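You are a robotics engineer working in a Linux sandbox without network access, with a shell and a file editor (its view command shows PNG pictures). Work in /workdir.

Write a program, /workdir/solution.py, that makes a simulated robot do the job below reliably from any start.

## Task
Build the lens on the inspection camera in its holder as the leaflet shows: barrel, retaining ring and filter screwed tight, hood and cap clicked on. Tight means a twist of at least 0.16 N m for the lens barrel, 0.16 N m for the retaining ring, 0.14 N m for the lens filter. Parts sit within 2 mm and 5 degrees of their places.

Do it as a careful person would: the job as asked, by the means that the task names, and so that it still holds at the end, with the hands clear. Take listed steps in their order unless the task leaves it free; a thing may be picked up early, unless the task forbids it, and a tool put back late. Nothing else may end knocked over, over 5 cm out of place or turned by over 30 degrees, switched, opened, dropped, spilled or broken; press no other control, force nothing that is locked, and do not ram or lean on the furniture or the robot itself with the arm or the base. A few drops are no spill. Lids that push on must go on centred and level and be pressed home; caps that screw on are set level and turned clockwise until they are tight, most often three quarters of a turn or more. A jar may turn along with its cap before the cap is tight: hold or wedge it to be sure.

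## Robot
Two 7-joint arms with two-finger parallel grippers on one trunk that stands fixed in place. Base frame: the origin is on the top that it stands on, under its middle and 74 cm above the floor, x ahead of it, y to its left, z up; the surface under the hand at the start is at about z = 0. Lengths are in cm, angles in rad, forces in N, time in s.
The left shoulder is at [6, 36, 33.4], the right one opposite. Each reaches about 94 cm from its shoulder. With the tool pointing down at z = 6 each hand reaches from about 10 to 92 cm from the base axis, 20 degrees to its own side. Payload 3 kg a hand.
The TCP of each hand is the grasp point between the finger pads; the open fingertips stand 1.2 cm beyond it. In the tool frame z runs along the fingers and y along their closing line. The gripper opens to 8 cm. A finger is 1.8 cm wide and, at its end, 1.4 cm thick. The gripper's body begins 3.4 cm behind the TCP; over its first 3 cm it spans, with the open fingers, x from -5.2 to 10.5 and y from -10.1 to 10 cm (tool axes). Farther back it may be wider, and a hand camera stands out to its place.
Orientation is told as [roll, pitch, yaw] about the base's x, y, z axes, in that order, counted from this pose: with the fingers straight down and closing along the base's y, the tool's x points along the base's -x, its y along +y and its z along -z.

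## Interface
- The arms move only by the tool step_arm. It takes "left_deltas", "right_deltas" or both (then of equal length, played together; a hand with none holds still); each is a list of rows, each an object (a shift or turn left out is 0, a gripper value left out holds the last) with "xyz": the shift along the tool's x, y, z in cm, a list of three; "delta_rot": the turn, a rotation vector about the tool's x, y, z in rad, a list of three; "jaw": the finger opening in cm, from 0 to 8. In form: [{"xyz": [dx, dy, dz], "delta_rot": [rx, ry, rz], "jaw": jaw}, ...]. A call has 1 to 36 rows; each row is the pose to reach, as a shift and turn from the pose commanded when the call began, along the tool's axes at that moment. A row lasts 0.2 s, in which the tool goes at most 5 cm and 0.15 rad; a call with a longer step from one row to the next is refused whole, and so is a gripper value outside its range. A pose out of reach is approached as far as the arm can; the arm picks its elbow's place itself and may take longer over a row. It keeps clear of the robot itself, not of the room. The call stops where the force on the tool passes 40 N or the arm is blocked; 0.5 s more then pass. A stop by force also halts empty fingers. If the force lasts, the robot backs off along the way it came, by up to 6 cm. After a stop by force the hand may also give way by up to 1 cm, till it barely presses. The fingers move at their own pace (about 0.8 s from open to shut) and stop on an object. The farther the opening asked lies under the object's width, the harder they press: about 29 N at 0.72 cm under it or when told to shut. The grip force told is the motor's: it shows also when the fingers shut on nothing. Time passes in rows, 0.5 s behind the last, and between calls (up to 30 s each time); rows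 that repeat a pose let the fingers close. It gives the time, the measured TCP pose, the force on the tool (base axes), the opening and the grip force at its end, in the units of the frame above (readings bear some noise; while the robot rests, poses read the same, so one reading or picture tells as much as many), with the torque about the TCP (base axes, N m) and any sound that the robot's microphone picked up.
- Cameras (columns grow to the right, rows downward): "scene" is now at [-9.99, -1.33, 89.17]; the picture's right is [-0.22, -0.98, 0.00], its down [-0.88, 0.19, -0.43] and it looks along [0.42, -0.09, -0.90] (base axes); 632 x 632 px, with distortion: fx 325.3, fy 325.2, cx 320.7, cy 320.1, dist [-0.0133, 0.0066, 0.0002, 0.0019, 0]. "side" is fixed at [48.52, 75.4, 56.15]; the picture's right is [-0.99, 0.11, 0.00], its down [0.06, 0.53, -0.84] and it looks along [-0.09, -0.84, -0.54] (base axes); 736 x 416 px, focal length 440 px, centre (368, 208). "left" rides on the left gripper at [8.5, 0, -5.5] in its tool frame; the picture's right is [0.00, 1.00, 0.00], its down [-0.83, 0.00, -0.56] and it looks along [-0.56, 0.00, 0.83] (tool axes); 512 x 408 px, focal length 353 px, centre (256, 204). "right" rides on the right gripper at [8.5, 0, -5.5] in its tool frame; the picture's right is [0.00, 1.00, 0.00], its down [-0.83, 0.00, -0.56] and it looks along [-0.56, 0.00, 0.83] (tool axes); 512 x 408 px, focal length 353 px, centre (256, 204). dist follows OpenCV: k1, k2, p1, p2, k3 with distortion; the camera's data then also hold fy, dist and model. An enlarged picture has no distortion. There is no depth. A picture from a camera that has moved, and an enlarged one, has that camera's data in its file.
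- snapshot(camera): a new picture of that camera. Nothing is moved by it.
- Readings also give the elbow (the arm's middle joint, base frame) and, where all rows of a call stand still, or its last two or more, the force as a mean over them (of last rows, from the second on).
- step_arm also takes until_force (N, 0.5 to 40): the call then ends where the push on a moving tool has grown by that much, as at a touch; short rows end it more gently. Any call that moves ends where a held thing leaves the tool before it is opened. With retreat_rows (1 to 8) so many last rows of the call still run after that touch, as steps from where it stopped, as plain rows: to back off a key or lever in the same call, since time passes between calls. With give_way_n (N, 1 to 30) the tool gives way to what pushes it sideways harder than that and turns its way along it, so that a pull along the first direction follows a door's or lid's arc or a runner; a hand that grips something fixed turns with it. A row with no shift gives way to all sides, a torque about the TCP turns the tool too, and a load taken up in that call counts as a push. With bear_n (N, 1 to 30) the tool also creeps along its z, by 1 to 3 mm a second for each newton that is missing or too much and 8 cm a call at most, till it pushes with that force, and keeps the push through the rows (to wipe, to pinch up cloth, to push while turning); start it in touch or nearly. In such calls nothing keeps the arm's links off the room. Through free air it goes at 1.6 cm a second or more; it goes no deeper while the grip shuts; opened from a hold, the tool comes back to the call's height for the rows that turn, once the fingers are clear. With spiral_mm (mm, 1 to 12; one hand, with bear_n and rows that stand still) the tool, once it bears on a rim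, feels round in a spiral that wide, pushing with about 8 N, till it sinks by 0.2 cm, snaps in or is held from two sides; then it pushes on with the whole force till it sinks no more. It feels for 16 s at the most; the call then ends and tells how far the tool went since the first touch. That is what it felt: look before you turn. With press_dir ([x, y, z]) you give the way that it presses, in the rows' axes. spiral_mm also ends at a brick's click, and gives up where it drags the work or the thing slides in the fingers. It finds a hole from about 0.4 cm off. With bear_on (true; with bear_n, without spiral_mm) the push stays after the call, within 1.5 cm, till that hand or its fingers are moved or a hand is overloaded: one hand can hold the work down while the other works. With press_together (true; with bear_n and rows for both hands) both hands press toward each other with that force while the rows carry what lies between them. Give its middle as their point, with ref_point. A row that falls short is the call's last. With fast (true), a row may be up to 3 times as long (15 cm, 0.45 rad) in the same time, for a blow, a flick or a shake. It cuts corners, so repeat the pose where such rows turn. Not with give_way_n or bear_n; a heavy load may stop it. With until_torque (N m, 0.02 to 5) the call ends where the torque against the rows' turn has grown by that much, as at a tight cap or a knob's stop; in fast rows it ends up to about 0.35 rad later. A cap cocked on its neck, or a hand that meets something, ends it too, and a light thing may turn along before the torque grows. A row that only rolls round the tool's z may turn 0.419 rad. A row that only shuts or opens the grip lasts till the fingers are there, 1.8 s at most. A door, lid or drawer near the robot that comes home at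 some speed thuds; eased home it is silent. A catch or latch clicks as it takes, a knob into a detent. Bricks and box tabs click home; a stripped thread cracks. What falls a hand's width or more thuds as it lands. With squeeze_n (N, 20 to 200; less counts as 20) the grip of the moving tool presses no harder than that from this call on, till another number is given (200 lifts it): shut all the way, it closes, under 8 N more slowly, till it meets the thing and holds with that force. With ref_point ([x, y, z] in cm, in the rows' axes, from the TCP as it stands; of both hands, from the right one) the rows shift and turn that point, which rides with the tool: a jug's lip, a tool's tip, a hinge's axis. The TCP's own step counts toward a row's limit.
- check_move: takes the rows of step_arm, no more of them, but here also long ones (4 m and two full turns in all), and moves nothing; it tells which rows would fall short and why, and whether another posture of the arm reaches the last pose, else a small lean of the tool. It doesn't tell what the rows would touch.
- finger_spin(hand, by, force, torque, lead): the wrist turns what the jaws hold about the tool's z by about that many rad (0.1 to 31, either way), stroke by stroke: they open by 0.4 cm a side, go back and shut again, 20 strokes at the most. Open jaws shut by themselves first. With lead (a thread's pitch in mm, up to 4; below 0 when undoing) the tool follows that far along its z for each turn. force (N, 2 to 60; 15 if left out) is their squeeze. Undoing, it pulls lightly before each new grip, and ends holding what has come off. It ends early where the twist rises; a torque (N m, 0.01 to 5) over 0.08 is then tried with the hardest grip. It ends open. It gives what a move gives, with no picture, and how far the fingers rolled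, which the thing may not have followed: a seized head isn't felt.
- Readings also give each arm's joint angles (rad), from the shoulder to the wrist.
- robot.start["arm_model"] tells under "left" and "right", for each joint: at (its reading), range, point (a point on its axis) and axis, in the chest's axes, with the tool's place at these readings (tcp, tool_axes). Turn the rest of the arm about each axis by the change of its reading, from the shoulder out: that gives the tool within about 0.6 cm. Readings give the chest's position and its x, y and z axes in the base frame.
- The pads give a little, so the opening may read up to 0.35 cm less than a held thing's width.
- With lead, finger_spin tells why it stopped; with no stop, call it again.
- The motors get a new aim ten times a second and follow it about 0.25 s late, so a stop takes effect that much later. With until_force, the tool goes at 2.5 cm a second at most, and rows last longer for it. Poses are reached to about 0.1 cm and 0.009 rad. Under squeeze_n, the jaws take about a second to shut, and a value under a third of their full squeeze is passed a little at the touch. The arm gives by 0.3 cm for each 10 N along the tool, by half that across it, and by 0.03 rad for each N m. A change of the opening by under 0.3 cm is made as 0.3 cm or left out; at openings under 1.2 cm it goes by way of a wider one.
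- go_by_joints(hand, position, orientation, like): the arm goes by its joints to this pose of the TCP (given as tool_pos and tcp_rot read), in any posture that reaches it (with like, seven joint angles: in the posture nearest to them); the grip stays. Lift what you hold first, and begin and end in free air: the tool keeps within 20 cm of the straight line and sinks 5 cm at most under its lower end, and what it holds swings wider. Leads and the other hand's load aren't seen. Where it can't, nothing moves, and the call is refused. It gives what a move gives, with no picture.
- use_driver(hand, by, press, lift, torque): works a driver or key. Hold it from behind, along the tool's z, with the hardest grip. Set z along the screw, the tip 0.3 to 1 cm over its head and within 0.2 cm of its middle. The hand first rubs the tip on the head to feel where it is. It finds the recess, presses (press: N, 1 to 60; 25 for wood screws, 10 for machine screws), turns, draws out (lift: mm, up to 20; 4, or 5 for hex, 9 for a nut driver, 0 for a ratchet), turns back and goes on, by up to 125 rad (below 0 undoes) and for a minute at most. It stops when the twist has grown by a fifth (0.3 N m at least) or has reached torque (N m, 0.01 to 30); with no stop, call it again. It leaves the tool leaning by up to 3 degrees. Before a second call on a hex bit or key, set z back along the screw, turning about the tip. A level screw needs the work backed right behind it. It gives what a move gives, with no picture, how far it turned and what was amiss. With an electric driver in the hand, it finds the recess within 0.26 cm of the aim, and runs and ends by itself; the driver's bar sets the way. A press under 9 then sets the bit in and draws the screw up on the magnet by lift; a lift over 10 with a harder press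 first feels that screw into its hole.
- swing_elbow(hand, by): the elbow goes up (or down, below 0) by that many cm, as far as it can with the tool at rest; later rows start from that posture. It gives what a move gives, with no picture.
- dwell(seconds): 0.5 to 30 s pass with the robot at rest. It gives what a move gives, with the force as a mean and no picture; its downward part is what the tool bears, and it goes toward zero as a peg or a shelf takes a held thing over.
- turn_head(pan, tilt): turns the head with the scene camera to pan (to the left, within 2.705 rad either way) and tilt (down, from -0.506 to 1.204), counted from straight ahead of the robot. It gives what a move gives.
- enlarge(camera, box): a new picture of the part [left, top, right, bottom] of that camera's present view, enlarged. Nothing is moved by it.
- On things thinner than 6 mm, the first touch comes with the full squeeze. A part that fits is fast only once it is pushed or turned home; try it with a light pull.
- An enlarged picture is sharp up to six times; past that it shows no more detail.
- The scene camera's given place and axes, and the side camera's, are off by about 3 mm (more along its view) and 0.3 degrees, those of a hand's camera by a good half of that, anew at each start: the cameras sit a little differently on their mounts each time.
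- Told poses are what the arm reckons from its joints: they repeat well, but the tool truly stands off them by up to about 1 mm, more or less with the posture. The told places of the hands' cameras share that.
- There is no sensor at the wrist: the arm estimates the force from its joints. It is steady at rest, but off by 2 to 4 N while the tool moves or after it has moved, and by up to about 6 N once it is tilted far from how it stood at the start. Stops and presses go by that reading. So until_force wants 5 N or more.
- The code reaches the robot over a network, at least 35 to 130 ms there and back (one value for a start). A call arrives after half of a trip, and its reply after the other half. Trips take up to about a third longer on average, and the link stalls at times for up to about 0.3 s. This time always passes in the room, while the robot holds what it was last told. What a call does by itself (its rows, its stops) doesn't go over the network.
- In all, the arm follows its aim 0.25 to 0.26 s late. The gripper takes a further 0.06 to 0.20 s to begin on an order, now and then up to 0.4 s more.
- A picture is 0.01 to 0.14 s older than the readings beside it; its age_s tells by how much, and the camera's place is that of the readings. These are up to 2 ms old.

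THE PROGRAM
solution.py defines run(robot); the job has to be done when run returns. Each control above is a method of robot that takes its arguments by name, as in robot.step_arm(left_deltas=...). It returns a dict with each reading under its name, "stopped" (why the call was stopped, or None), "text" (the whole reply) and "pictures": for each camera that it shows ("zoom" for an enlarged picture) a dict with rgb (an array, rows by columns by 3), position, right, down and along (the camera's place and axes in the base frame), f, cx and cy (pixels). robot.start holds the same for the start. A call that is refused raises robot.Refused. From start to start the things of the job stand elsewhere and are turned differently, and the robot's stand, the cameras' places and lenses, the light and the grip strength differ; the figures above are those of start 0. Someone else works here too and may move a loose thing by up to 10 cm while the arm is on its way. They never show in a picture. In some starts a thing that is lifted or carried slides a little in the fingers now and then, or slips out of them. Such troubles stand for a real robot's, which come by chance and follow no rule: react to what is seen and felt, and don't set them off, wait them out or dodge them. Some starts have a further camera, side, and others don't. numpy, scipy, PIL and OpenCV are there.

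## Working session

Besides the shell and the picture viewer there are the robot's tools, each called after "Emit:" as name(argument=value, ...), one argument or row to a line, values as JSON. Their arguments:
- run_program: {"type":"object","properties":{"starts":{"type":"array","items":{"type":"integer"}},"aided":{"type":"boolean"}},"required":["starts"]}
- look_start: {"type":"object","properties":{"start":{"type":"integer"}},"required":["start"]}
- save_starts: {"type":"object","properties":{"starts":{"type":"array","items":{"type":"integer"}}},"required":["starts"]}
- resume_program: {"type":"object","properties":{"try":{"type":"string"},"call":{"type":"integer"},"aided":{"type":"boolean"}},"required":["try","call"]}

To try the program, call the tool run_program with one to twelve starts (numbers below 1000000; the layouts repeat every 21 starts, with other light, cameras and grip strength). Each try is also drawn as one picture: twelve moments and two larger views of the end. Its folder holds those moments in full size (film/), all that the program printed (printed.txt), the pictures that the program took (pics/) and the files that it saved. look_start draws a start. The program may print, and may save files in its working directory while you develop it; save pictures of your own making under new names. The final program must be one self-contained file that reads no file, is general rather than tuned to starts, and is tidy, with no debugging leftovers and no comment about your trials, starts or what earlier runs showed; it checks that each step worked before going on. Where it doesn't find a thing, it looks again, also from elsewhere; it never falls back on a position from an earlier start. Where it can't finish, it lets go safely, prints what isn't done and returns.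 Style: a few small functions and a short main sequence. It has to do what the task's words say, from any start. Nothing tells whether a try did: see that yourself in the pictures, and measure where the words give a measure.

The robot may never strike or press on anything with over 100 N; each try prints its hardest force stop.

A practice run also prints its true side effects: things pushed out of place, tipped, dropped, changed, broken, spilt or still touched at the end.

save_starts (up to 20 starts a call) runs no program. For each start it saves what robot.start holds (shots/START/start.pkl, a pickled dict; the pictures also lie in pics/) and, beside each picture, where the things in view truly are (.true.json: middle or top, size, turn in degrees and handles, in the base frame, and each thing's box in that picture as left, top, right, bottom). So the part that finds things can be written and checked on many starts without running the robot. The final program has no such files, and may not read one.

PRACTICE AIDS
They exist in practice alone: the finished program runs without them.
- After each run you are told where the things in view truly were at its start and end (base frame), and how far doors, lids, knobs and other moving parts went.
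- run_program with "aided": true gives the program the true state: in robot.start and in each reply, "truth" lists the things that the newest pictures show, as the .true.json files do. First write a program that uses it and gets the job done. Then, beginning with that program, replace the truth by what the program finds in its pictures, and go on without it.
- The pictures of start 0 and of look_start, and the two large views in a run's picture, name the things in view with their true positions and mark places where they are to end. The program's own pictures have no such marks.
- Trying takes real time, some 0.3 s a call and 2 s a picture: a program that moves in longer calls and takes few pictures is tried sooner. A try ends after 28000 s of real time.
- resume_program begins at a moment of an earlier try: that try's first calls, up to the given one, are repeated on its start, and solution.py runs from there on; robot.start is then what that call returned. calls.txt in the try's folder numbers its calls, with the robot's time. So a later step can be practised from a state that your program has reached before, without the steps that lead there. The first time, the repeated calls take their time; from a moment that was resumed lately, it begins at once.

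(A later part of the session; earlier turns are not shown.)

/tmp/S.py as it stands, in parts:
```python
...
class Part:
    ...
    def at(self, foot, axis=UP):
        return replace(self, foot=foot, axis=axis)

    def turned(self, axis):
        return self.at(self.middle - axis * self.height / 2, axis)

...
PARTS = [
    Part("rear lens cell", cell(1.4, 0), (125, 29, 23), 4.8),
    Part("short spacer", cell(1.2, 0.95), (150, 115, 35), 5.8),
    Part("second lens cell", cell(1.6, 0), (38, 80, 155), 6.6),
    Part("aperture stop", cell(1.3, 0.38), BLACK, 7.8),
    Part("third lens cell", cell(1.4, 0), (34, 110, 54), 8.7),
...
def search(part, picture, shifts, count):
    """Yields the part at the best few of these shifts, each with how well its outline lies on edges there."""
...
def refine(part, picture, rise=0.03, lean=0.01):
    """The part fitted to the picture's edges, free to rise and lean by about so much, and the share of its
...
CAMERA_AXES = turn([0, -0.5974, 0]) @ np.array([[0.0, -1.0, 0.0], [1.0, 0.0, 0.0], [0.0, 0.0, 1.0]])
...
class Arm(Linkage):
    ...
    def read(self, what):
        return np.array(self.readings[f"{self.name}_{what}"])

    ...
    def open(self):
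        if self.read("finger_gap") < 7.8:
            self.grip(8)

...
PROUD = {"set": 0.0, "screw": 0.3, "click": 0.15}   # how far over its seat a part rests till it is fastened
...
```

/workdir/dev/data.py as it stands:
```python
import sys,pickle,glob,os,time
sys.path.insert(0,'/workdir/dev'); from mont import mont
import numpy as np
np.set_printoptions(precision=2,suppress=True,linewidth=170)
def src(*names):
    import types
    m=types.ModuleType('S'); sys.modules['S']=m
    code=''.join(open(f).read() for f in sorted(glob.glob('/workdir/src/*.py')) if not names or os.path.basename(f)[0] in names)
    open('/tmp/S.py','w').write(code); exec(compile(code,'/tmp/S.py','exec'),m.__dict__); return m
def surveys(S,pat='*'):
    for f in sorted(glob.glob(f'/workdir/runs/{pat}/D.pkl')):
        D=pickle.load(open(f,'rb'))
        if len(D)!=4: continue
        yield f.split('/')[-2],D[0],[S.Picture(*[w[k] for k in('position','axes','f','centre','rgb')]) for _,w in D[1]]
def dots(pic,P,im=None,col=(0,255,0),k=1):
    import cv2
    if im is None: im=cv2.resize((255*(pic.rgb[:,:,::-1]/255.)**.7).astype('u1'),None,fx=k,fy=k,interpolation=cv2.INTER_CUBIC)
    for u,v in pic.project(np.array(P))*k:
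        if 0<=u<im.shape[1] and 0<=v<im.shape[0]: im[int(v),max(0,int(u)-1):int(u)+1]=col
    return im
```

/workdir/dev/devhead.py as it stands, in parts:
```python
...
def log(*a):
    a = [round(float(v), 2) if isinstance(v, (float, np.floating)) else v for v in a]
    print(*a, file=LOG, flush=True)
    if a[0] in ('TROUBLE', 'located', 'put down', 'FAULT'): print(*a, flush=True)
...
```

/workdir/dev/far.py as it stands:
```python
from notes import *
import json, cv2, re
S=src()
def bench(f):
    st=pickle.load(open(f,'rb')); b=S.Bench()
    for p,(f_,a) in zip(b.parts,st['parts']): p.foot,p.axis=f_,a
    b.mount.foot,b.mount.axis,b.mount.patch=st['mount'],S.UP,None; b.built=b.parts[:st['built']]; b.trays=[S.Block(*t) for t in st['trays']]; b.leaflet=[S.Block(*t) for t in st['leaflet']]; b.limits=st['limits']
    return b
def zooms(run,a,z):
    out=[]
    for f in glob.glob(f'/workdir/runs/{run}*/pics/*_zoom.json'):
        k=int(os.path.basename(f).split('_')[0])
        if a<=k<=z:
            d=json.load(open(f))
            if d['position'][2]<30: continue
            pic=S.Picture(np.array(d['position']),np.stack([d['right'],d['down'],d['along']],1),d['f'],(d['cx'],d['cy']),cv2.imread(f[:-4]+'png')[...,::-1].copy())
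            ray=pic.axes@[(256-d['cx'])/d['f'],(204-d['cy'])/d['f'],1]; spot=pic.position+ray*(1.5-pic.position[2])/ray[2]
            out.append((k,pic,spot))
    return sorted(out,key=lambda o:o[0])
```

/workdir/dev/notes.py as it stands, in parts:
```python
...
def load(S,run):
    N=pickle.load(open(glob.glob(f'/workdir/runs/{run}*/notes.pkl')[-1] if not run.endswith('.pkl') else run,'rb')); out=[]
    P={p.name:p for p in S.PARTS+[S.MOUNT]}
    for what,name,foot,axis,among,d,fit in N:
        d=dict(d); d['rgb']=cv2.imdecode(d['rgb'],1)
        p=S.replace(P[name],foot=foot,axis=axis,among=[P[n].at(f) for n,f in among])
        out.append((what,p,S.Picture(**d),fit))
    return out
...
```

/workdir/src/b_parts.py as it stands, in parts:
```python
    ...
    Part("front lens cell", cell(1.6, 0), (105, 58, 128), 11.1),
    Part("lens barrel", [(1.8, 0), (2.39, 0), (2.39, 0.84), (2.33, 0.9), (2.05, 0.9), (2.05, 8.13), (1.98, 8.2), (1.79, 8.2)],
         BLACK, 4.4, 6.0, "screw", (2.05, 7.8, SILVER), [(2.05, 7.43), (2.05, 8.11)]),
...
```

```bash
cd /workdir && cat dev/t31.py; cat dev/t32.py; cat dev/notes.py; grep -h " seat " runs/04[1-5]*/log.txt | grep -E "iris|scale|focus" | cut -c1-170
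```

```text
from far import *
for run in sys.argv[2:]:
    f=glob.glob(f'/workdir/runs/{run}*')[0]; txt=open(f+'/log.txt' if os.path.exists(f+'/log.txt') else f+'/printed.txt').read()
    for i,(what,part,picture,f0) in enumerate(load(S,run)):
        if what!=sys.argv[1]: continue
        m=re.search(rf'\[{i}\] .*true \[(.*?)\] \[(.*?)\] (\d+)',txt)
        if not m: continue
        true=np.array([*eval(m[1]),np.mean(eval(m[2]))]); tilt=lambda s:round(np.degrees(np.arccos(np.clip(s.axis[2],-1,1))))
        grid,span,recognise,polish,best_of=S.grid,S.span,S.recognise,S.polish,S.best_of
        if what=='held':
            R=picture.axes@S.CAMERA_AXES.T; p=picture.position-R@S.CAMERA_PLACE
            seen, fit = recognise([part], picture, grid(span(0.3, 0.1), span(0.1, 0.1), [0]) @ R.T, part, lean=0.03)
            guesses = [part.swung(R[:, 1] * lean, p) for lean in span(0.5, 0.1)]
            free = recognise(guesses, picture, grid(span(1.2, 0.1), [0], span(1.2, 0.1)) @ R.T, **S.LOOSELY)
            slid, better = best_of(polish(*free, picture), polish(seen, fit, picture))
            s=slid if better>1.25*fit else seen
            if abs(s.middle-true).max()>.15 or abs(tilt(s)-int(m[3]))>2 or fit<.4 or better>1.25*fit: print(run,i,part.name,round(fit,2),round(better,2),(s.middle-true).round(2),tilt(s),m[3],flush=True)
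        else:
            e=S.replace(part,foot=np.r_[true[:2],part.seat+{'set':0,'screw':.3,'click':.15}[part.joint]],axis=S.UP,patch=None)
            s,fit=recognise([e],picture,grid(span(0.3, 0.1), span(0.3, 0.1), np.arange(0, 1.5, 0.1)),e,rise=.1,lean=.04)
            print(run,i,part.name,round(fit,2),(s.middle-e.middle).round(2),tilt(s),flush=True)
from far import *
grid,span,recognise=S.grid,S.span,S.recognise
for run in sys.argv[1:]:
    f=glob.glob(f'/workdir/runs/{run}*')[0]; txt=open(f+'/log.txt' if os.path.exists(f+'/log.txt') else f+'/printed.txt').read()
    for i,(what,part,picture,f0) in enumerate(load(S,run)):
        if what!='seat': continue
        m=re.search(rf'\[{i}\] .*true \[(.*?)\] \[(.*?)\] (\d+)',txt)
        if not m: continue
        xy=eval(m[1]); out=[]
        for low in (0,.4,.8):
            e=S.replace(part,foot=np.r_[xy,part.seat+{'set':0,'screw':.3,'click':.15}[part.joint]-low],axis=S.UP,patch=None,among=[a.at(a.foot-low*S.UP) for a in part.among])
            s0,f0=recognise([e],picture,grid(span(0.3, 0.1), span(0.3, 0.1), [0]),e)
            s,fit=recognise([e],picture,grid(span(0.3, 0.1), span(0.3, 0.1), np.arange(0, 1.5, 0.1)),e,rise=.1,lean=.04)
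            out.append(f'| {f0:.2f} dz {s0.foot[2]-e.foot[2]:5.2f} xy {S.apart(s0.foot,e.foot):.2f} free {fit:.2f} dz {s.foot[2]-e.foot[2]:5.2f}')
            if low==0: c=S.colour_match(s0,picture)
        print(run[-2:],i,f'{part.name:16s} c {c:.2f}',*out,flush=True)
# usage: notes.py run idx... -> out/n.png
from data import *
import cv2
def load(S,run):
    N=pickle.load(open(glob.glob(f'/workdir/runs/{run}*/notes.pkl')[-1] if not run.endswith('.pkl') else run,'rb')); out=[]
    P={p.name:p for p in S.PARTS+[S.MOUNT]}
    for what,name,foot,axis,among,d,fit in N:
        d=dict(d); d['rgb']=cv2.imdecode(d['rgb'],1)
        p=S.replace(P[name],foot=foot,axis=axis,among=[P[n].at(f) for n,f in among])
        out.append((what,p,S.Picture(**d),fit))
    return out
def draw(S,p,pic,k=1,n=60):
    return dots(pic,S.outline(p,pic.position,n)[0],k=k)
if __name__=='__main__':
    S=src(); N=load(S,sys.argv[1]); sc=float(os.environ.get('SC',1)); cols=int(os.environ.get('COLS',3))
    I=[int(i) for i in sys.argv[2:]] or range(len(N))
    mont([draw(S,N[i][1],N[i][2]) if not os.environ.get('RAW') else dots(N[i][2],[N[i][1].top]) for i in I],cols,'/workdir/out/n.png',sc,[f'{i} {N[i][0]} {N[i][1].name} {N[i][3]:.2f}' for i in I])
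  [70] seat iris ring 0.2 [0.12 0.13 0.22] [ 1.35 -1.13] aside 0.28 | true [30.8, -12.8] [5.3, 6.7] 0 seen [ 30.89 -12.72] 5.52
  [71] seat iris ring 0.17 [0.18 0.19 0.88] [ 1.05 -0.13] aside 0.77 | true [30.8, -12.8] [5.3, 6.7] 0 seen [ 30.94 -12.65] 6.18
  [72] seat iris ring 0.23 [ 0.05  0.01 -0.04] [-1.7  -0.14] aside 0.01 | true [30.8, -12.8] [5.3, 6.7] 0 seen [ 30.78 -12.83] 5.26
  [82] seat iris ring 0.41 [-0.03 -0.07  0.03] [-0.15  1.24] aside 0.07 | true [30.8, 7.2] [5.3, 6.7] 0 seen [30.73  7.17] 5.33
  [87] seat scale ring 0.48 [-0.04 -0.03  0.07] [-1.42 -1.3 ] aside 0.03 | true [30.7, 7.2] [6.7, 7.9] 0 seen [30.71  7.17] 6.77
  [92] seat focus ring 0.65 [-0.02  0.05  0.04] [-0.98 -1.82] aside 0.05 | true [30.8, 7.2] [7.9, 11.5] 0 seen [30.7  7.2] 7.94
  [64] seat iris ring 0.69 [ 0.   -0.04  0.06] [-0.45  1.08] | true [30.8, 7.2] [5.3, 6.7] 0 seen [30.84  7.17] 5.36
  [73] seat scale ring 0.37 [-0.06  0.09  0.3 ] [-2.98  1.95] | true [30.8, 7.2] [6.7, 7.9] 0 seen [30.75  7.3 ] 7.0
  [74] seat scale ring 0.61 [-0.02  0.01  0.1 ] [-1.94  1.21] | true [30.8, 7.2] [6.7, 7.9] 0 seen [30.8   7.22] 6.8
  [79] seat focus ring 0.78 [-0.05 -0.    0.06] [-0.52 -0.87] | true [30.7, 7.2] [7.9, 11.5] 0 seen [30.72  7.16] 7.96
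  [77] seat iris ring 0.73 [-0.05 -0.03  0.05] [-0.06 -1.07] | true [30.8, -2.8] [5.3, 6.7] 0 seen [30.74 -2.88] 5.35
  [82] seat scale ring 0.77 [ 0.01 -0.01  0.08] [-1.59 -0.83] | true [30.8, -2.8] [6.7, 7.9] 0 seen [30.78 -2.86] 6.78
  [87] seat focus ring 0.69 [ 0.01 -0.    0.03] [-0.1  -0.07] | true [30.8, -2.8] [7.9, 11.5] 0 seen [30.8  -2.85] 7.93
  [62] seat iris ring 0.75 [-0.03  0.05  0.08] [-1.   -1.13] | true [25.8, 7.2] [5.3, 6.7] 0 seen [25.75  7.24] 5.38
  [67] seat scale ring 0.19 [-0.07  0.02  0.09] [-0.83 -1.75] | true [25.7, 7.2] [6.7, 7.9] 0 seen [25.71  7.2 ] 6.79
  [68] seat scale ring 0.41 [-0.27 -0.19  0.32] [-1.51 -1.83] | true [25.7, 7.2] [6.7, 7.9] 0 seen [25.51  6.99] 7.02
  [69] seat scale ring 0.58 [-0.07 -0.04  0.29] [-3.17 -2.15] | true [25.7, 7.2] [6.7, 7.9] 0 seen [25.69  7.14] 6.99
  [70] seat scale ring 0.24 [-0.11 -0.1   0.4 ] [-1.85 -4.18] | true [25.7, 7.2] [6.7, 7.9] 0 seen [25.67  7.06] 7.1
  [71] seat scale ring 0.34 [-0.12 -0.05 -0.04] [-1.72 -1.53] | true [25.7, 7.2] [6.7, 7.9] 0 seen [25.66  7.13] 6.66
  [76] seat focus ring 0.62 [-0.03  0.02  0.1 ] [-0.2  -0.37] | true [25.8, 7.2] [7.9, 11.5] 0 seen [25.75  7.21] 8.0
  [72] seat iris ring 0.7 [-0.    0.07  0.08] [-0.56  0.88] | true [30.8, 7.3] [5.3, 6.7] 0 seen [30.76  7.33] 5.38
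  [81] seat scale ring 0.61 [ 0.19  0.15 -0.16] [ 0.7  -1.19] | true [30.8, 7.2] [6.7, 7.9] 0 seen [30.96  7.31] 6.54
  [86] seat focus ring 0.67 [-0.03 -0.02  0.1 ] [-0.11 -0.05] | true [30.8, 7.2] [7.9, 11.5] 0 seen [30.73  7.15] 8.0
```

```bash
cd /workdir && cat dev/far.py | head -40; cat > dev/t33.py <<'EOF'
from far import *
for run in sys.argv[1:]:
    f=glob.glob(f'/workdir/runs/{run}*')[0]; txt=open(f+'/log.txt').read()
    for i,(what,part,picture,f0) in enumerate(load(S,run)):
        if what!='held' or part.tall: continue
        m=re.search(rf'\[{i}\] .*true \[(.*?)\] \[(.*?)\] (\d+)',txt)
        if not m or int(m[3])>1 or part.name not in ('iris ring','scale ring','focus ring','retaining ring','lens filter'): continue
        true=np.array([*eval(m[1]),np.mean(eval(m[2]))])
        R=picture.axes@S.CAMERA_AXES.T
        a,fa=S.refine(part.turned(S.UP),picture,rise=.03,lean=0)
        b,fb=S.refine(part.turned(S.UP),picture,rise=.15,lean=0)
        print(run[-2:],i,f'{part.name:15s}',round(f0,2),(R.T@(part.middle-true)).round(2),'foot',(R.T@(part.foot-true+S.UP*part.height/2)).round(2),'|',round(fa,2),(R.T@(a.middle-true)).round(2),'|',round(fb,2),(R.T@(b.middle-true)).round(2),flush=True)
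EOF
python3 dev/t33.py 042_start24 042_start25 042_start26 042_start27
```

```text
from notes import *
import json, cv2, re
S=src()
def bench(f):
    st=pickle.load(open(f,'rb')); b=S.Bench()
    for p,(f_,a) in zip(b.parts,st['parts']): p.foot,p.axis=f_,a
    b.mount.foot,b.mount.axis,b.mount.patch=st['mount'],S.UP,None; b.built=b.parts[:st['built']]; b.trays=[S.Block(*t) for t in st['trays']]; b.leaflet=[S.Block(*t) for t in st['leaflet']]; b.limits=st['limits']
    return b
def zooms(run,a,z):
    out=[]
    for f in glob.glob(f'/workdir/runs/{run}*/pics/*_zoom.json'):
        k=int(os.path.basename(f).split('_')[0])
        if a<=k<=z:
            d=json.load(open(f))
            if d['position'][2]<30: continue
            pic=S.Picture(np.array(d['position']),np.stack([d['right'],d['down'],d['along']],1),d['f'],(d['cx'],d['cy']),cv2.imread(f[:-4]+'png')[...,::-1].copy())
            ray=pic.axes@[(256-d['cx'])/d['f'],(204-d['cy'])/d['f'],1]; spot=pic.position+ray*(1.5-pic.position[2])/ray[2]
            out.append((k,pic,spot))
    return sorted(out,key=lambda o:o[0])
24 62 iris ring       0.56 [-0.07 -0.03  0.06] foot [-0.09 -0.03  0.06] | 0.5 [-0.04 -0.02  0.03] | 0.5 [-0.04 -0.02  0.03]
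24 67 scale ring      0.73 [-0.    0.05 -0.  ] foot [-0.    0.06 -0.  ] | 0.71 [-0.01  0.05  0.01] | 0.7 [-0.01  0.05  0.01]
24 68 scale ring      0.67 [ 0.03  0.04 -0.01] foot [ 0.03  0.04 -0.01] | 0.59 [-0.    0.06  0.03] | 0.61 [-0.02  0.06  0.04]
24 71 scale ring      0.56 [-0.    0.03 -0.06] foot [-0.01  0.03 -0.06] | 0.51 [ 0.03  0.03 -0.08] | 0.51 [ 0.03  0.03 -0.09]
24 77 focus ring      0.66 [-0.06  0.    0.01] foot [-0.1  -0.    0.01] | 0.57 [-0.07 -0.   -0.  ] | 0.57 [-0.07 -0.   -0.  ]
24 82 retaining ring  0.39 [ 0.07  0.01 -0.06] foot [ 0.03  0.01 -0.06] | 0.41 [0.07 0.01 0.02] | 0.41 [0.05 0.01 0.04]
24 87 lens filter     0.57 [-0.04  0.04  0.02] foot [-0.04  0.04  0.02] | 0.52 [-0.08  0.05  0.05] | 0.51 [-0.09  0.05  0.06]
25 69 iris ring       0.54 [ 0.    0.03 -0.06] foot [-0.02  0.03 -0.06] | 0.5 [-0.    0.04 -0.05] | 0.51 [-0.    0.04 -0.05]
25 75 iris ring       0.48 [-0.03 -0.06  0.02] foot [-0.06 -0.07  0.02] | 0.52 [-0.   -0.07  0.  ] | 0.51 [-0.   -0.07 -0.  ]
25 80 scale ring      0.61 [-0.01 -0.05 -0.01] foot [-0.03 -0.05 -0.01] | 0.49 [ 0.01 -0.05 -0.03] | 0.5 [ 0.01 -0.05 -0.03]
25 85 focus ring      0.65 [ 0.01 -0.05 -0.  ] foot [-0.01 -0.06 -0.  ] | 0.64 [ 0.01 -0.06 -0.01] | 0.64 [ 0.01 -0.06 -0.01]
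25 90 retaining ring  0.46 [0.01 0.03 0.01] foot [-0.03  0.04  0.  ] | 0.45 [-0.01  0.03  0.07] | 0.47 [-0.02  0.03  0.08]
25 95 lens filter     0.49 [-0.05 -0.04  0.08] foot [-0.04 -0.04  0.08] | 0.51 [-0.09 -0.04  0.11] | 0.51 [-0.09 -0.04  0.11]
26 60 iris ring       0.59 [-0.02  0.03 -0.04] foot [-0.04  0.02 -0.04] | 0.5 [ 0.01  0.03 -0.06] | 0.5 [ 0.02  0.03 -0.06]
26 65 scale ring      0.59 [ 0.01 -0.01 -0.05] foot [-0.   -0.01 -0.05] | 0.5 [ 0.05 -0.   -0.08] | 0.5 [ 0.05 -0.   -0.08]
26 74 focus ring      0.61 [ 0.03 -0.03 -0.04] foot [ 0.   -0.02 -0.04] | 0.47 [ 0.03 -0.02 -0.04] | 0.47 [ 0.03 -0.02 -0.04]
26 79 retaining ring  0.45 [0.02 0.02 0.02] foot [0.   0.02 0.02] | 0.47 [-0.    0.02  0.02] | 0.47 [-0.01  0.02  0.02]
26 84 lens filter     0.58 [-0.   -0.01  0.02] foot [ 0.01 -0.01  0.02] | 0.44 [-0.05  0.01  0.03] | 0.45 [-0.06  0.01  0.04]
27 66 iris ring       0.59 [ 0.04 -0.01  0.01] foot [ 0.04 -0.01  0.01] | 0.57 [ 0.05 -0.01  0.01] | 0.57 [ 0.05 -0.01  0.01]
27 67 iris ring       0.56 [ 0.08 -0.07 -0.05] foot [ 0.08 -0.07 -0.05] | 0.56 [ 0.08 -0.07 -0.05] | 0.56 [ 0.08 -0.07 -0.05]
27 70 iris ring       0.56 [ 0.09  0.09 -0.05] foot [ 0.07  0.09 -0.05] | 0.45 [ 0.09  0.09 -0.04] | 0.45 [ 0.09  0.09 -0.04]
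27 75 scale ring      0.71 [ 0.01 -0.1  -0.06] foot [-0.01 -0.1  -0.06] | 0.69 [ 0.03 -0.1  -0.1 ] | 0.7 [ 0.04 -0.1  -0.1 ]
27 79 scale ring      0.58 [-0.01  0.02 -0.03] foot [-0.02  0.03 -0.03] | 0.51 [ 0.05  0.02 -0.07] | 0.51 [ 0.05  0.02 -0.08]
27 84 focus ring      0.61 [ 0.11  0.04 -0.04] foot [ 0.08  0.04 -0.04] | 0.57 [ 0.11  0.04 -0.05] | 0.58 [ 0.11  0.04 -0.05]
27 89 retaining ring  0.46 [ 0.01  0.06 -0.01] foot [-0.    0.06 -0.01] | 0.49 [ 0.01  0.06 -0.02] | 0.49 [ 0.01  0.06 -0.02]
27 94 lens filter     0.34 [ 0.02 -0.03 -0.  ] foot [ 0.02 -0.03 -0.  ] | 0.58 [-0.02 -0.03  0.02] | 0.57 [-0.02 -0.03  0.03]
```

```bash
cd /workdir && cat > dev/t34.py <<'EOF'
from far import *
grid,span,recognise=S.grid,S.span,S.recognise
names=[p.name for p in S.PARTS]
for run in sys.argv[1:]:
    f=glob.glob(f'/workdir/runs/{run}*')[0]; txt=open(f+'/log.txt' if os.path.exists(f+'/log.txt') else f+'/printed.txt').read()
    for i,(what,part,picture,f0) in enumerate(load(S,run)):
        if what!='seat' or part.name not in ('lens barrel','iris ring','scale ring'): continue
        m=re.search(rf'\[{i}\] .*true \[(.*?)\] \[(.*?)\] (\d+)',txt)
        if not m: continue
        xy=eval(m[1]); nxt=S.PARTS[names.index(part.name)+1]
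        e=S.replace(nxt,foot=np.r_[xy,nxt.seat],axis=S.UP,patch=None,among=[*part.among,part.at(np.r_[xy,part.seat])])
        s,fit=recognise([e],picture,grid(span(0.3, 0.1), span(0.3, 0.1), np.arange(0, 1.5, 0.1)),e,rise=.1,lean=.04)
        print(run[-2:],i,f'missing {nxt.name:16s} {fit:.2f}',(s.middle-e.middle).round(2),flush=True)
EOF
python3 dev/t34.py 041_start23 042_start24 042_start25 042_start26 042_start27
```

```text
23 77 missing iris ring        0.39 [-0.1  -0.15 -0.  ]
23 82 missing scale ring       0.19 [ 0.26  0.01 -0.03]
23 87 missing focus ring       0.31 [-0.35  0.1   0.31]
24 59 missing iris ring        0.41 [ 0.11  0.16 -0.04]
24 64 missing scale ring       0.18 [ 0.18 -0.27 -0.04]
24 73 missing focus ring       0.38 [-0.14 -0.33  0.24]
24 74 missing focus ring       0.28 [-0.07 -0.3   0.23]
25 66 missing iris ring        0.39 [ 0.1   0.1  -0.01]
25 77 missing scale ring       0.00 [0. 0. 0.]
25 82 missing focus ring       0.33 [ 0.42 -0.05  0.25]
26 57 missing iris ring        0.35 [ 0.01  0.12 -0.03]
26 62 missing scale ring       0.02 [0.1  0.23 0.  ]
26 67 missing focus ring       0.28 [ 0.39 -0.3   0.45]
26 68 missing focus ring       0.23 [ 0.04  0.07 -0.04]
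26 69 missing focus ring       0.18 [ 0.04  0.03 -0.  ]
26 70 missing focus ring       0.31 [-0.3   0.14  0.25]
26 71 missing focus ring       0.24 [ 0.05  0.04 -0.01]
27 63 missing iris ring        0.42 [0.   0.07 0.13]
27 72 missing scale ring       0.10 [ 0.2  -0.06  0.02]
27 81 missing focus ring       0.25 [ 0.26 -0.23  0.26]
```

```bash
cd /workdir && grep -h " seat " runs/042*/log.txt | sed 's/^ *\[[0-9]*\] seat //' | sort | cut -c1-100
```

```text
aperture stop 0.66 [-0.02 -0.05  0.03] [-0.51  0.71] | true [30.8, 7.2] [7.8, 9.1] 0 seen [30.75  7.
aperture stop 0.68 [-0.04  0.02  0.02] [-0.4   0.21] | true [25.8, 7.2] [7.8, 9.1] 0 seen [25.77  7.
aperture stop 0.7 [ 0.02 -0.08 -0.02] [-0.33  0.44] | true [30.8, -2.9] [7.8, 9.1] 0 seen [30.79 -2.
aperture stop 0.71 [-0.06 -0.04 -0.02] [-0.26  0.55] | true [30.7, 7.2] [7.8, 9.1] 0 seen [30.78  7.
dust cap 0.83 [-0.    0.01 -0.  ] [-0.18 -0.25] | true [25.8, 7.2] [16.4, 17.7] 0 seen [25.79  7.21]
dust cap 0.83 [0.02 0.07 0.03] [ 0.02 -0.1 ] | true [30.8, 7.2] [16.4, 17.7] 0 seen [30.78  7.24] 16
dust cap 0.84 [ 0.04 -0.03  0.02] [0.03 0.19] | true [30.8, -2.8] [16.4, 17.7] 0 seen [30.8  -2.88] 
dust cap 0.88 [ 0.06  0.02 -0.07] [-0.24 -0.54] | true [30.8, 7.2] [16.4, 17.7] 0 seen [30.85  7.2 ]
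focus ring 0.62 [-0.03  0.02  0.1 ] [-0.2  -0.37] | true [25.8, 7.2] [7.9, 11.5] 0 seen [25.75  7.21
focus ring 0.67 [-0.03 -0.02  0.1 ] [-0.11 -0.05] | true [30.8, 7.2] [7.9, 11.5] 0 seen [30.73  7.15
focus ring 0.69 [ 0.01 -0.    0.03] [-0.1  -0.07] | true [30.8, -2.8] [7.9, 11.5] 0 seen [30.8  -2.8
focus ring 0.78 [-0.05 -0.    0.06] [-0.52 -0.87] | true [30.7, 7.2] [7.9, 11.5] 0 seen [30.72  7.16
front lens cell 0.79 [-0.05 -0.08 -0.04] [ 0.23 -0.12] | true [30.8, -2.9] [11.1, 12.7] 0 seen [30.7
front lens cell 0.79 [-0.1   0.08 -0.02] [ 0.14 -0.15] | true [25.7, 7.3] [11.1, 12.7] 0 seen [25.71
front lens cell 0.8 [-0.07 -0.08 -0.03] [ 0.28 -0.12] | true [30.7, 7.1] [11.1, 12.7] 0 seen [30.77 
front lens cell 0.81 [-0.17 -0.16  0.01] [0.35 0.05] | true [30.7, 7.0] [11.1, 12.7] 0 seen [30.61  
iris ring 0.69 [ 0.   -0.04  0.06] [-0.45  1.08] | true [30.8, 7.2] [5.3, 6.7] 0 seen [30.84  7.17] 
iris ring 0.7 [-0.    0.07  0.08] [-0.56  0.88] | true [30.8, 7.3] [5.3, 6.7] 0 seen [30.76  7.33] 5
iris ring 0.73 [-0.05 -0.03  0.05] [-0.06 -1.07] | true [30.8, -2.8] [5.3, 6.7] 0 seen [30.74 -2.88]
iris ring 0.75 [-0.03  0.05  0.08] [-1.   -1.13] | true [25.8, 7.2] [5.3, 6.7] 0 seen [25.75  7.24] 
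lens barrel 0.46 [ 0.07  0.08 -0.07] [0.08 0.09] | true [30.8, 7.2] [4.7, 12.9] 0 seen [30.86  7.28]
lens barrel 0.69 [ 0.04  0.04 -0.03] [0.04 0.02] | true [30.8, -2.8] [4.7, 12.9] 0 seen [30.84 -2.8 
lens barrel 0.71 [ 0.01  0.07 -0.01] [-0.15 -0.12] | true [25.8, 7.2] [4.7, 12.9] 0 seen [25.79  7.2
lens barrel 0.73 [-0.    0.02  0.01] [0.06 0.  ] | true [30.8, 7.2] [4.7, 12.9] 0 seen [30.76  7.2 ]
lens filter 0.66 [-0.01 -0.01 -0.11] [0.35 0.77] | true [30.8, 7.2] [13.3, 14.7] 0 seen [30.79  7.18
lens filter 0.73 [ 0.01 -0.04 -0.09] [0.61 0.72] | true [30.8, -2.8] [13.3, 14.7] 0 seen [30.81 -2.8
lens filter 0.73 [-0.04  0.02 -0.12] [0.09 0.57] | true [25.8, 7.2] [13.3, 14.7] 0 seen [25.76  7.22
lens filter 0.74 [-0.04 -0.01 -0.08] [0.4  0.78] | true [30.8, 7.2] [13.3, 14.7] 0 seen [30.73  7.17
lens hood 0.69 [0.02 0.01 0.01] [-0.21 -0.25] | true [25.8, 7.2] [14.2, 16.8] 0 seen [25.81  7.2 ] 1
lens hood 0.7 [ 0.02  0.02 -0.01] [0.01 0.25] | true [30.8, 7.2] [14.2, 16.8] 0 seen [30.79  7.27] 1
lens hood 0.77 [ 0.02  0.05 -0.1 ] [-0.06 -0.3 ] | true [30.8, 7.2] [14.2, 16.8] 0 seen [30.8   7.24
lens hood 0.78 [ 0.07  0.03 -0.1 ] [-0.02  0.02] | true [30.8, -2.8] [14.2, 16.8] 0 seen [30.86 -2.8
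long spacer 0.66 [ 0.01 -0.04 -0.01] [ 0.34 -0.08] | true [30.8, 7.2] [9.7, 11.5] 0 seen [30.85  7.1
long spacer 0.66 [-0.04 -0.14 -0.01] [ 0.35 -0.15] | true [30.8, -3.0] [9.7, 11.5] 0 seen [30.73 -2.
long spacer 0.69 [-0.19 -0.1   0.05] [0.44 0.11] | true [30.7, 7.0] [9.7, 11.5] 0 seen [30.59  7.15]
long spacer 0.74 [-0.17  0.17  0.02] [-0.38 -0.34] | true [25.7, 7.3] [9.7, 11.5] 0 seen [25.64  7.4
rear lens cell 0.81 [-0.03  0.02  0.05] [0.43 0.22] | true [30.8, 7.2] [4.8, 6.2] 0 seen [30.75  7.2
rear lens cell 0.82 [ 0.03  0.01 -0.01] [0.14 0.15] | true [30.8, -2.8] [4.8, 6.2] 0 seen [30.8  -2.
rear lens cell 0.82 [-0.05  0.05  0.02] [0.37 0.26] | true [30.8, 7.2] [4.8, 6.2] 0 seen [30.79  7.2
rear lens cell 0.82 [0.01 0.01 0.03] [-0.18 -0.02] | true [25.8, 7.2] [4.8, 6.2] 0 seen [25.8  7.2] 
retaining ring 0.49 [-0.33 -0.28  0.09] [-2.23 -0.37] | true [25.4, 7.0] [12.0, 14.2] 2 seen [25.45 
retaining ring 0.59 [-0.03  0.   -0.02] [-0.22 -0.68] | true [30.8, 7.2] [12.0, 14.0] 0 seen [30.73 
retaining ring 0.6 [ 0.04  0.01 -0.03] [-0.21 -0.65] | true [30.8, -2.8] [12.0, 14.0] 0 seen [30.83 
retaining ring 0.69 [ 0.05  0.05 -0.06] [-0.17 -0.58] | true [30.8, 7.2] [12.0, 14.0] 0 seen [30.84 
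scale ring 0.19 [-0.07  0.02  0.09] [-0.83 -1.75] | true [25.7, 7.2] [6.7, 7.9] 0 seen [25.71  7.2 ]
scale ring 0.24 [-0.11 -0.1   0.4 ] [-1.85 -4.18] | true [25.7, 7.2] [6.7, 7.9] 0 seen [25.67  7.06]
scale ring 0.34 [-0.12 -0.05 -0.04] [-1.72 -1.53] | true [25.7, 7.2] [6.7, 7.9] 0 seen [25.66  7.13]
scale ring 0.37 [-0.06  0.09  0.3 ] [-2.98  1.95] | true [30.8, 7.2] [6.7, 7.9] 0 seen [30.75  7.3 ]
scale ring 0.41 [-0.27 -0.19  0.32] [-1.51 -1.83] | true [25.7, 7.2] [6.7, 7.9] 0 seen [25.51  6.99]
scale ring 0.58 [-0.07 -0.04  0.29] [-3.17 -2.15] | true [25.7, 7.2] [6.7, 7.9] 0 seen [25.69  7.14]
scale ring 0.61 [ 0.19  0.15 -0.16] [ 0.7  -1.19] | true [30.8, 7.2] [6.7, 7.9] 0 seen [30.96  7.31]
scale ring 0.61 [-0.02  0.01  0.1 ] [-1.94  1.21] | true [30.8, 7.2] [6.7, 7.9] 0 seen [30.8   7.22]
scale ring 0.77 [ 0.01 -0.01  0.08] [-1.59 -0.83] | true [30.8, -2.8] [6.7, 7.9] 0 seen [30.78 -2.86
second lens cell 0.75 [-0.05  0.03  0.06] [0.41 0.43] | true [30.8, 7.2] [6.6, 8.2] 0 seen [30.73  7
second lens cell 0.77 [0.02 0.1  0.03] [ 0.02 -0.09] | true [25.8, 7.3] [6.6, 8.2] 0 seen [25.83  7.
second lens cell 0.78 [-0.05 -0.02  0.03] [ 0.37 -0.05] | true [30.7, 7.2] [6.6, 8.2] 0 seen [30.8  
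second lens cell 0.79 [ 0.07 -0.07  0.03] [ 0.4  -0.22] | true [30.9, -2.9] [6.6, 8.2] 0 seen [30.84
short spacer 0.64 [ 0.07 -0.11  0.01] [ 0.21 -0.05] | true [30.9, -2.9] [5.8, 7.0] 0 seen [30.84 -2.
short spacer 0.64 [-0.07 -0.    0.07] [0.71 0.13] | true [30.7, 7.1] [5.8, 7.0] 0 seen [30.71  7.25]
short spacer 0.64 [-0.11  0.08 -0.  ] [0.72 0.17] | true [30.7, 7.2] [5.8, 7.0] 0 seen [30.73  7.27]
short spacer 0.66 [-0.02  0.11  0.03] [ 0.3  -0.03] | true [25.8, 7.3] [5.8, 7.0] 0 seen [25.8   7.3
third lens cell 0.46 [-0.24  0.33  0.15] [ 4.19 -2.75] | true [25.6, 7.5] [8.7, 10.6] 9 seen [25.62 
third lens cell 0.71 [-0.03  0.04  0.05] [-0.62  0.04] | true [30.8, 7.2] [8.7, 10.1] 0 seen [30.74 
third lens cell 0.74 [ 0.04 -0.03  0.  ] [-0.28  0.37] | true [30.8, 7.2] [8.7, 10.1] 0 seen [30.88 
third lens cell 0.74 [-0.   -0.13 -0.03] [-0.39 -0.58] | true [30.8, -2.9] [8.7, 10.1] 0 seen [30.78
```

```bash
cd /workdir && cat > dev/t35.py <<'EOF'
from far import *
grid,span,recognise=S.grid,S.span,S.recognise
names=[p.name for p in S.PARTS]
for run in sys.argv[1:]:
    f=glob.glob(f'/workdir/runs/{run}*')[0]; txt=open(f+'/log.txt' if os.path.exists(f+'/log.txt') else f+'/printed.txt').read()
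    for i,(what,part,picture,f0) in enumerate(load(S,run)):
        if what!='seat' or part.name in ('dust cap',): continue
        m=re.search(rf'\[{i}\] .*true \[(.*?)\] \[(.*?)\] (\d+)',txt)
        if not m: continue
        xy=eval(m[1]); nxt=S.PARTS[names.index(part.name)+1]
        out=[]
        for q,among in ((part,part.among),(nxt,[*part.among,part.at(np.r_[xy,part.seat])])):
            e=S.replace(q,foot=np.r_[xy,q.seat+S.PROUD[q.joint]],axis=S.UP,patch=None,among=among)
            s,fit=recognise([e],picture,grid(span(0.3, 0.1), span(0.3, 0.1), np.arange(0, 1.5, 0.1)),e,rise=.1,lean=.04)
            out.append(f'{q.name:16s} {fit:.2f} {(s.middle-e.middle).round(2)!s:22s}')
        print(out[0],'| missing',out[1],run[-2:],i,flush=True)
EOF
(for r in 041_start23 042_start24 042_start25 042_start26 042_start27; do python3 dev/t35.py $r > out/t35_$r.txt & done; wait); cat out/t35_*.txt | sort
```

```text
aperture stop    0.67 [-0.03  0.06  0.02]    | missing third lens cell  0.00 [0. 0. 0.]             26 31
aperture stop    0.67 [-0.05  0.01  0.03]    | missing third lens cell  0.00 [0. 0. 0.]             27 31
aperture stop    0.70 [ 0.03 -0.04 -0.03]    | missing third lens cell  0.00 [0. 0. 0.]             23 35
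aperture stop    0.71 [ 0.08 -0.04 -0.02]    | missing third lens cell  0.00 [0. 0. 0.]             24 31
aperture stop    0.72 [-0.02 -0.01 -0.01]    | missing third lens cell  0.00 [0. 0. 0.]             25 42
focus ring       0.61 [-0.05  0.01  0.1 ]    | missing retaining ring   0.12 [0.05 0.12 0.02]       26 76
focus ring       0.67 [-0.07 -0.05  0.1 ]    | missing retaining ring   0.00 [0. 0. 0.]             27 86
focus ring       0.69 [-0.   -0.05  0.03]    | missing retaining ring   0.00 [0. 0. 0.]             25 87
focus ring       0.78 [ 0.02 -0.04  0.06]    | missing retaining ring   0.22 [ 0.22 -0.4   0.13]    24 79
focus ring       0.79 [-0.1  -0.01  0.08]    | missing retaining ring   0.12 [0.13 0.08 0.01]       23 92
front lens cell  0.71 [-0.01  0.05 -0.04]    | missing lens barrel      0.16 [0.23 0.38 0.26]       23 58
front lens cell  0.78 [ 0.01  0.01 -0.02]    | missing lens barrel      0.16 [-0.15 -0.35  0.28]    26 48
front lens cell  0.80 [ 0.07  0.01 -0.03]    | missing lens barrel      0.04 [ 0.36  0.31 -0.02]    24 46
front lens cell  0.80 [-0.07 -0.03 -0.04]    | missing lens barrel      0.07 [0.27 0.13 0.21]       25 57
front lens cell  0.81 [-0.09  0.08  0.01]    | missing lens barrel      0.29 [-0.16 -0.37  0.14]    27 54
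iris ring        0.62 [-0.07 -0.03  0.03]    | missing scale ring       0.19 [ 0.26  0.01 -0.03]    23 82
iris ring        0.67 [ 0.04 -0.03  0.05]    | missing scale ring       0.18 [ 0.18 -0.27 -0.04]    24 64
iris ring        0.68 [-0.05  0.04  0.11]    | missing scale ring       0.10 [ 0.2  -0.06  0.02]    27 72
iris ring        0.72 [-0.06 -0.08  0.05]    | missing scale ring       0.00 [0. 0. 0.]             25 77
iris ring        0.75 [-0.05  0.04  0.08]    | missing scale ring       0.02 [0.1  0.23 0.  ]       26 62
lens barrel      0.46 [ 0.06  0.07 -0.07]    | missing iris ring        0.41 [ 0.11  0.16 -0.04]    24 59
lens barrel      0.69 [ 0.04  0.   -0.03]    | missing iris ring        0.39 [ 0.1   0.1  -0.01]    25 66
lens barrel      0.70 [-0.03 -0.03 -0.02]    | missing iris ring        0.39 [-0.1  -0.15 -0.  ]    23 77
lens barrel      0.71 [-0.01  0.06 -0.01]    | missing iris ring        0.35 [ 0.01  0.12 -0.03]    26 57
lens barrel      0.74 [-0.04 -0.    0.01]    | missing iris ring        0.42 [0.   0.07 0.13]       27 63
lens filter      0.66 [-0.01 -0.02 -0.11]    | missing lens hood        0.00 [0. 0. 0.]             24 89
lens filter      0.71 [-0.02  0.03 -0.08]    | missing lens hood        0.00 [0. 0. 0.]             23 102
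lens filter      0.73 [-0.04  0.02 -0.12]    | missing lens hood        0.07 [-0.02 -0.1   0.01]    26 86
lens filter      0.74 [ 0.01 -0.08 -0.09]    | missing lens hood        0.00 [0. 0. 0.]             25 97
lens filter      0.74 [-0.08 -0.03 -0.07]    | missing lens hood        0.05 [-0.08 -0.18  0.26]    27 96
lens hood        0.69 [0.01 0.   0.01]       | missing dust cap         0.00 [0. 0. 0.]             26 91
lens hood        0.71 [-0.01  0.07 -0.01]    | missing dust cap         0.00 [0. 0. 0.]             27 101
lens hood        0.76 [-0.01  0.04 -0.04]    | missing dust cap         0.00 [0. 0. 0.]             23 107
lens hood        0.77 [ 0.    0.04 -0.1 ]    | missing dust cap         0.00 [0. 0. 0.]             24 94
lens hood        0.78 [ 0.06 -0.01 -0.1 ]    | missing dust cap         0.00 [0. 0. 0.]             25 108
long spacer      0.62 [-0.09  0.03  0.02]    | missing front lens cell  0.07 [ 0.   -0.01 -0.04]    23 52
long spacer      0.66 [-0.07  0.01 -0.01]    | missing front lens cell  0.06 [-0.07  0.01  0.01]    25 52
long spacer      0.67 [ 0.04 -0.04 -0.01]    | missing front lens cell  0.09 [ 0.06 -0.06 -0.  ]    24 41
long spacer      0.69 [-0.11  0.15  0.05]    | missing front lens cell  0.13 [-0.04  0.11  0.01]    27 49
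long spacer      0.69 [-0.13 -0.01  0.02]    | missing front lens cell  0.05 [-0.07 -0.03 -0.11]    23 53
long spacer      0.74 [-0.06  0.1   0.02]    | missing front lens cell  0.03 [-0.04  0.03 -0.01]    26 43
rear lens cell   0.79 [-0.04  0.07  0.  ]    | missing short spacer     0.04 [-0.09  0.14  0.03]    23 16
rear lens cell   0.81 [-0.06  0.07  0.05]    | missing short spacer     0.05 [-0.03  0.03 -0.06]    27 16
rear lens cell   0.82 [ 0.   -0.04 -0.01]    | missing short spacer     0.06 [ 0.01 -0.03 -0.03]    25 16
rear lens cell   0.82 [-0.01  0.05  0.02]    | missing short spacer     0.04 [ 0.21 -0.34  0.61]    24 16
rear lens cell   0.82 [0.   0.   0.03]       | missing short spacer     0.03 [ 0.29 -0.3   0.7 ]    26 16
retaining ring   0.50 [ 0.04 -0.04  0.09]    | missing lens filter      0.00 [0. 0. 0.]             26 81
retaining ring   0.55 [-0.04 -0.   -0.01]    | missing lens filter      0.03 [-0.   -0.26  0.42]    23 97
retaining ring   0.59 [-0.07 -0.04 -0.02]    | missing lens filter      0.00 [0. 0. 0.]             27 91
retaining ring   0.61 [ 0.03 -0.05 -0.03]    | missing lens filter      0.13 [-0.13 -0.37  1.13]    25 92
retaining ring   0.68 [ 0.04  0.02 -0.06]    | missing lens filter      0.03 [ 0.37  0.01 -0.04]    24 84
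scale ring       0.16 [0.02 0.02 0.1 ]       | missing focus ring       0.31 [-0.3   0.14  0.25]    26 70
scale ring       0.20 [-0.02 -0.08  0.25]    | missing focus ring       0.28 [ 0.39 -0.3   0.45]    26 67
scale ring       0.33 [-0.15 -0.1   0.05]    | missing focus ring       0.23 [ 0.04  0.07 -0.04]    26 68
scale ring       0.35 [-0.04  0.14  0.02]    | missing focus ring       0.38 [-0.14 -0.33  0.24]    24 73
scale ring       0.36 [-0.17 -0.2   0.22]    | missing focus ring       0.24 [ 0.05  0.04 -0.01]    26 71
scale ring       0.44 [ 0.01 -0.03  0.07]    | missing focus ring       0.31 [-0.35  0.1   0.31]    23 87
scale ring       0.46 [-0.    0.14 -0.11]    | missing focus ring       0.25 [ 0.26 -0.23  0.26]    27 81
scale ring       0.62 [ 0.02 -0.02  0.15]    | missing focus ring       0.18 [ 0.04  0.03 -0.  ]    26 69
scale ring       0.62 [-0.    0.02  0.1 ]    | missing focus ring       0.28 [-0.07 -0.3   0.23]    24 74
scale ring       0.77 [-0.01 -0.06  0.08]    | missing focus ring       0.33 [ 0.42 -0.05  0.25]    25 82
second lens cell 0.71 [ 0.01 -0.    0.02]    | missing aperture stop    0.00 [0. 0. 0.]             23 30
second lens cell 0.75 [-0.07  0.09  0.06]    | missing aperture stop    0.00 [0. 0. 0.]             27 26
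second lens cell 0.77 [0.03 0.03 0.03]       | missing aperture stop    0.00 [0. 0. 0.]             26 26
second lens cell 0.78 [ 0.1  -0.03  0.03]    | missing aperture stop    0.00 [0. 0. 0.]             24 26
second lens cell 0.78 [-0.06 -0.02  0.03]    | missing aperture stop    0.00 [0. 0. 0.]             25 26
short spacer     0.59 [-0.04  0.04 -0.03]    | missing second lens cell 0.00 [0. 0. 0.]             23 25
short spacer     0.64 [-0.07 -0.03  0.02]    | missing second lens cell 0.00 [0. 0. 0.]             25 21
short spacer     0.64 [0.01 0.15 0.07]       | missing second lens cell 0.00 [0. 0. 0.]             27 21
short spacer     0.65 [ 0.03  0.07 -0.  ]    | missing second lens cell 0.00 [0. 0. 0.]             24 21
short spacer     0.66 [-0.    0.04  0.03]    | missing second lens cell 0.00 [0. 0. 0.]             26 21
third lens cell  0.52 [-0.01  0.1   0.2 ]    | missing long spacer      0.00 [0. 0. 0.]             26 36
third lens cell  0.71 [-0.06  0.09  0.05]    | missing long spacer      0.00 [0. 0. 0.]             27 40
third lens cell  0.75 [-0.02  0.03 -0.03]    | missing long spacer      0.00 [0. 0. 0.]             23 40
third lens cell  0.76 [-0.01 -0.07 -0.03]    | missing long spacer      0.04 [-0.06 -0.17  0.09]    25 47
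third lens cell  0.79 [ 0.08 -0.03 -0.  ]    | missing long spacer      0.17 [ 0.17 -0.2   0.12]    24 36
```

```bash
cd /workdir && COLS=3 python3 dev/notes.py 042_start26 62 67 68 69 70 71
```

```text
(no output)
```

View /workdir/out/n.png

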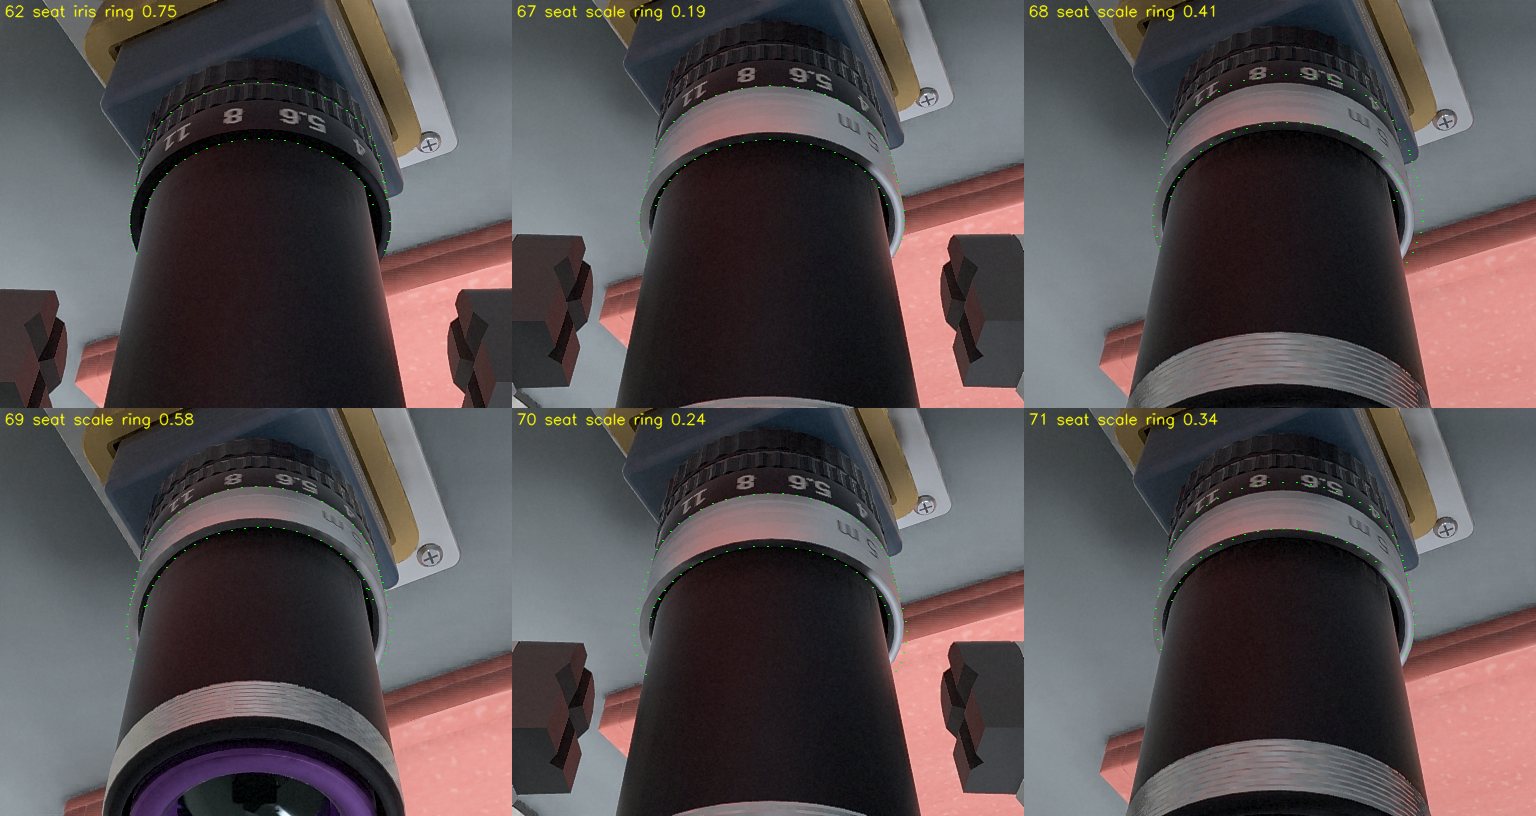

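```bash
cd /workdir && grep -c "held thing left" runs/04*/log.txt runs/03*/printed.txt 2>/dev/null; grep -h "inspect" runs/042_start24/log.txt | grep -E "iris|scale|focus" | cut -c1-120; RAW=1 COLS=3 python3 dev/notes.py 042_start24 60 61 62 69 70 71 75 76 77
```

```text
runs/040_start0/log.txt:0
runs/041_start21/log.txt:6
runs/041_start23/log.txt:2
runs/042_start24/log.txt:0
runs/042_start25/log.txt:2
runs/042_start26/log.txt:0
runs/042_start27/log.txt:0
runs/030_start0/printed.txt:0
runs/031_start0/printed.txt:0
runs/032_start0/printed.txt:0
runs/033_start0/printed.txt:0
runs/034_start0/printed.txt:0
runs/035_start0/printed.txt:0
runs/036_start0/printed.txt:0
runs/037_start22/printed.txt:0
runs/038_start22/printed.txt:6
runs/039_start22/printed.txt:0
  [60] inspect iris ring 0.78 [ 0.08 -0.07  0.  ] [0. 0. 1.] | true [26.1, -15.0] [0.8, 2.2] 0 seen [ 26.15 -15.  ] 0.8
  [61] inspect iris ring 0.56 [0.02 0.02 0.  ] [0. 0. 1.] | true [26.1, -15.0] [0.8, 2.2] 0 seen [ 26.17 -14.99] 0.8
  [65] inspect scale ring 0.69 [ 0.08 -0.05  0.  ] [0. 0. 1.] | true [8.3, -20.7] [0.0, 1.2] 0 seen [  8.3  -20.66] 0.0
  [66] inspect scale ring 0.67 [-0.01  0.03  0.  ] [0. 0. 1.] | true [8.3, -20.7] [0.0, 1.2] 0 seen [  8.29 -20.63] 0.0
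  [69] inspect scale ring 0.78 [-0.05 -0.05  0.  ] [0. 0. 1.] | true [13.9, -20.1] [0.0, 1.2] 0 seen [ 13.95 -20.05] 0.0
  [70] inspect scale ring 0.82 [-0.01  0.01  0.  ] [0. 0. 1.] | true [13.9, -20.1] [0.0, 1.2] 0 seen [ 13.93 -20.05] 0.0
  [75] inspect focus ring 0.73 [ 0.05 -0.1   0.  ] [0. 0. 1.] | true [37.3, -41.2] [0.0, 3.6] 0 seen [ 37.24 -41.2 ] 0.0
  [76] inspect focus ring 0.69 [0.01 0.01 0.  ] [0. 0. 1.] | true [37.3, -41.2] [0.0, 3.6] 0 seen [ 37.24 -41.18] 0.0
```

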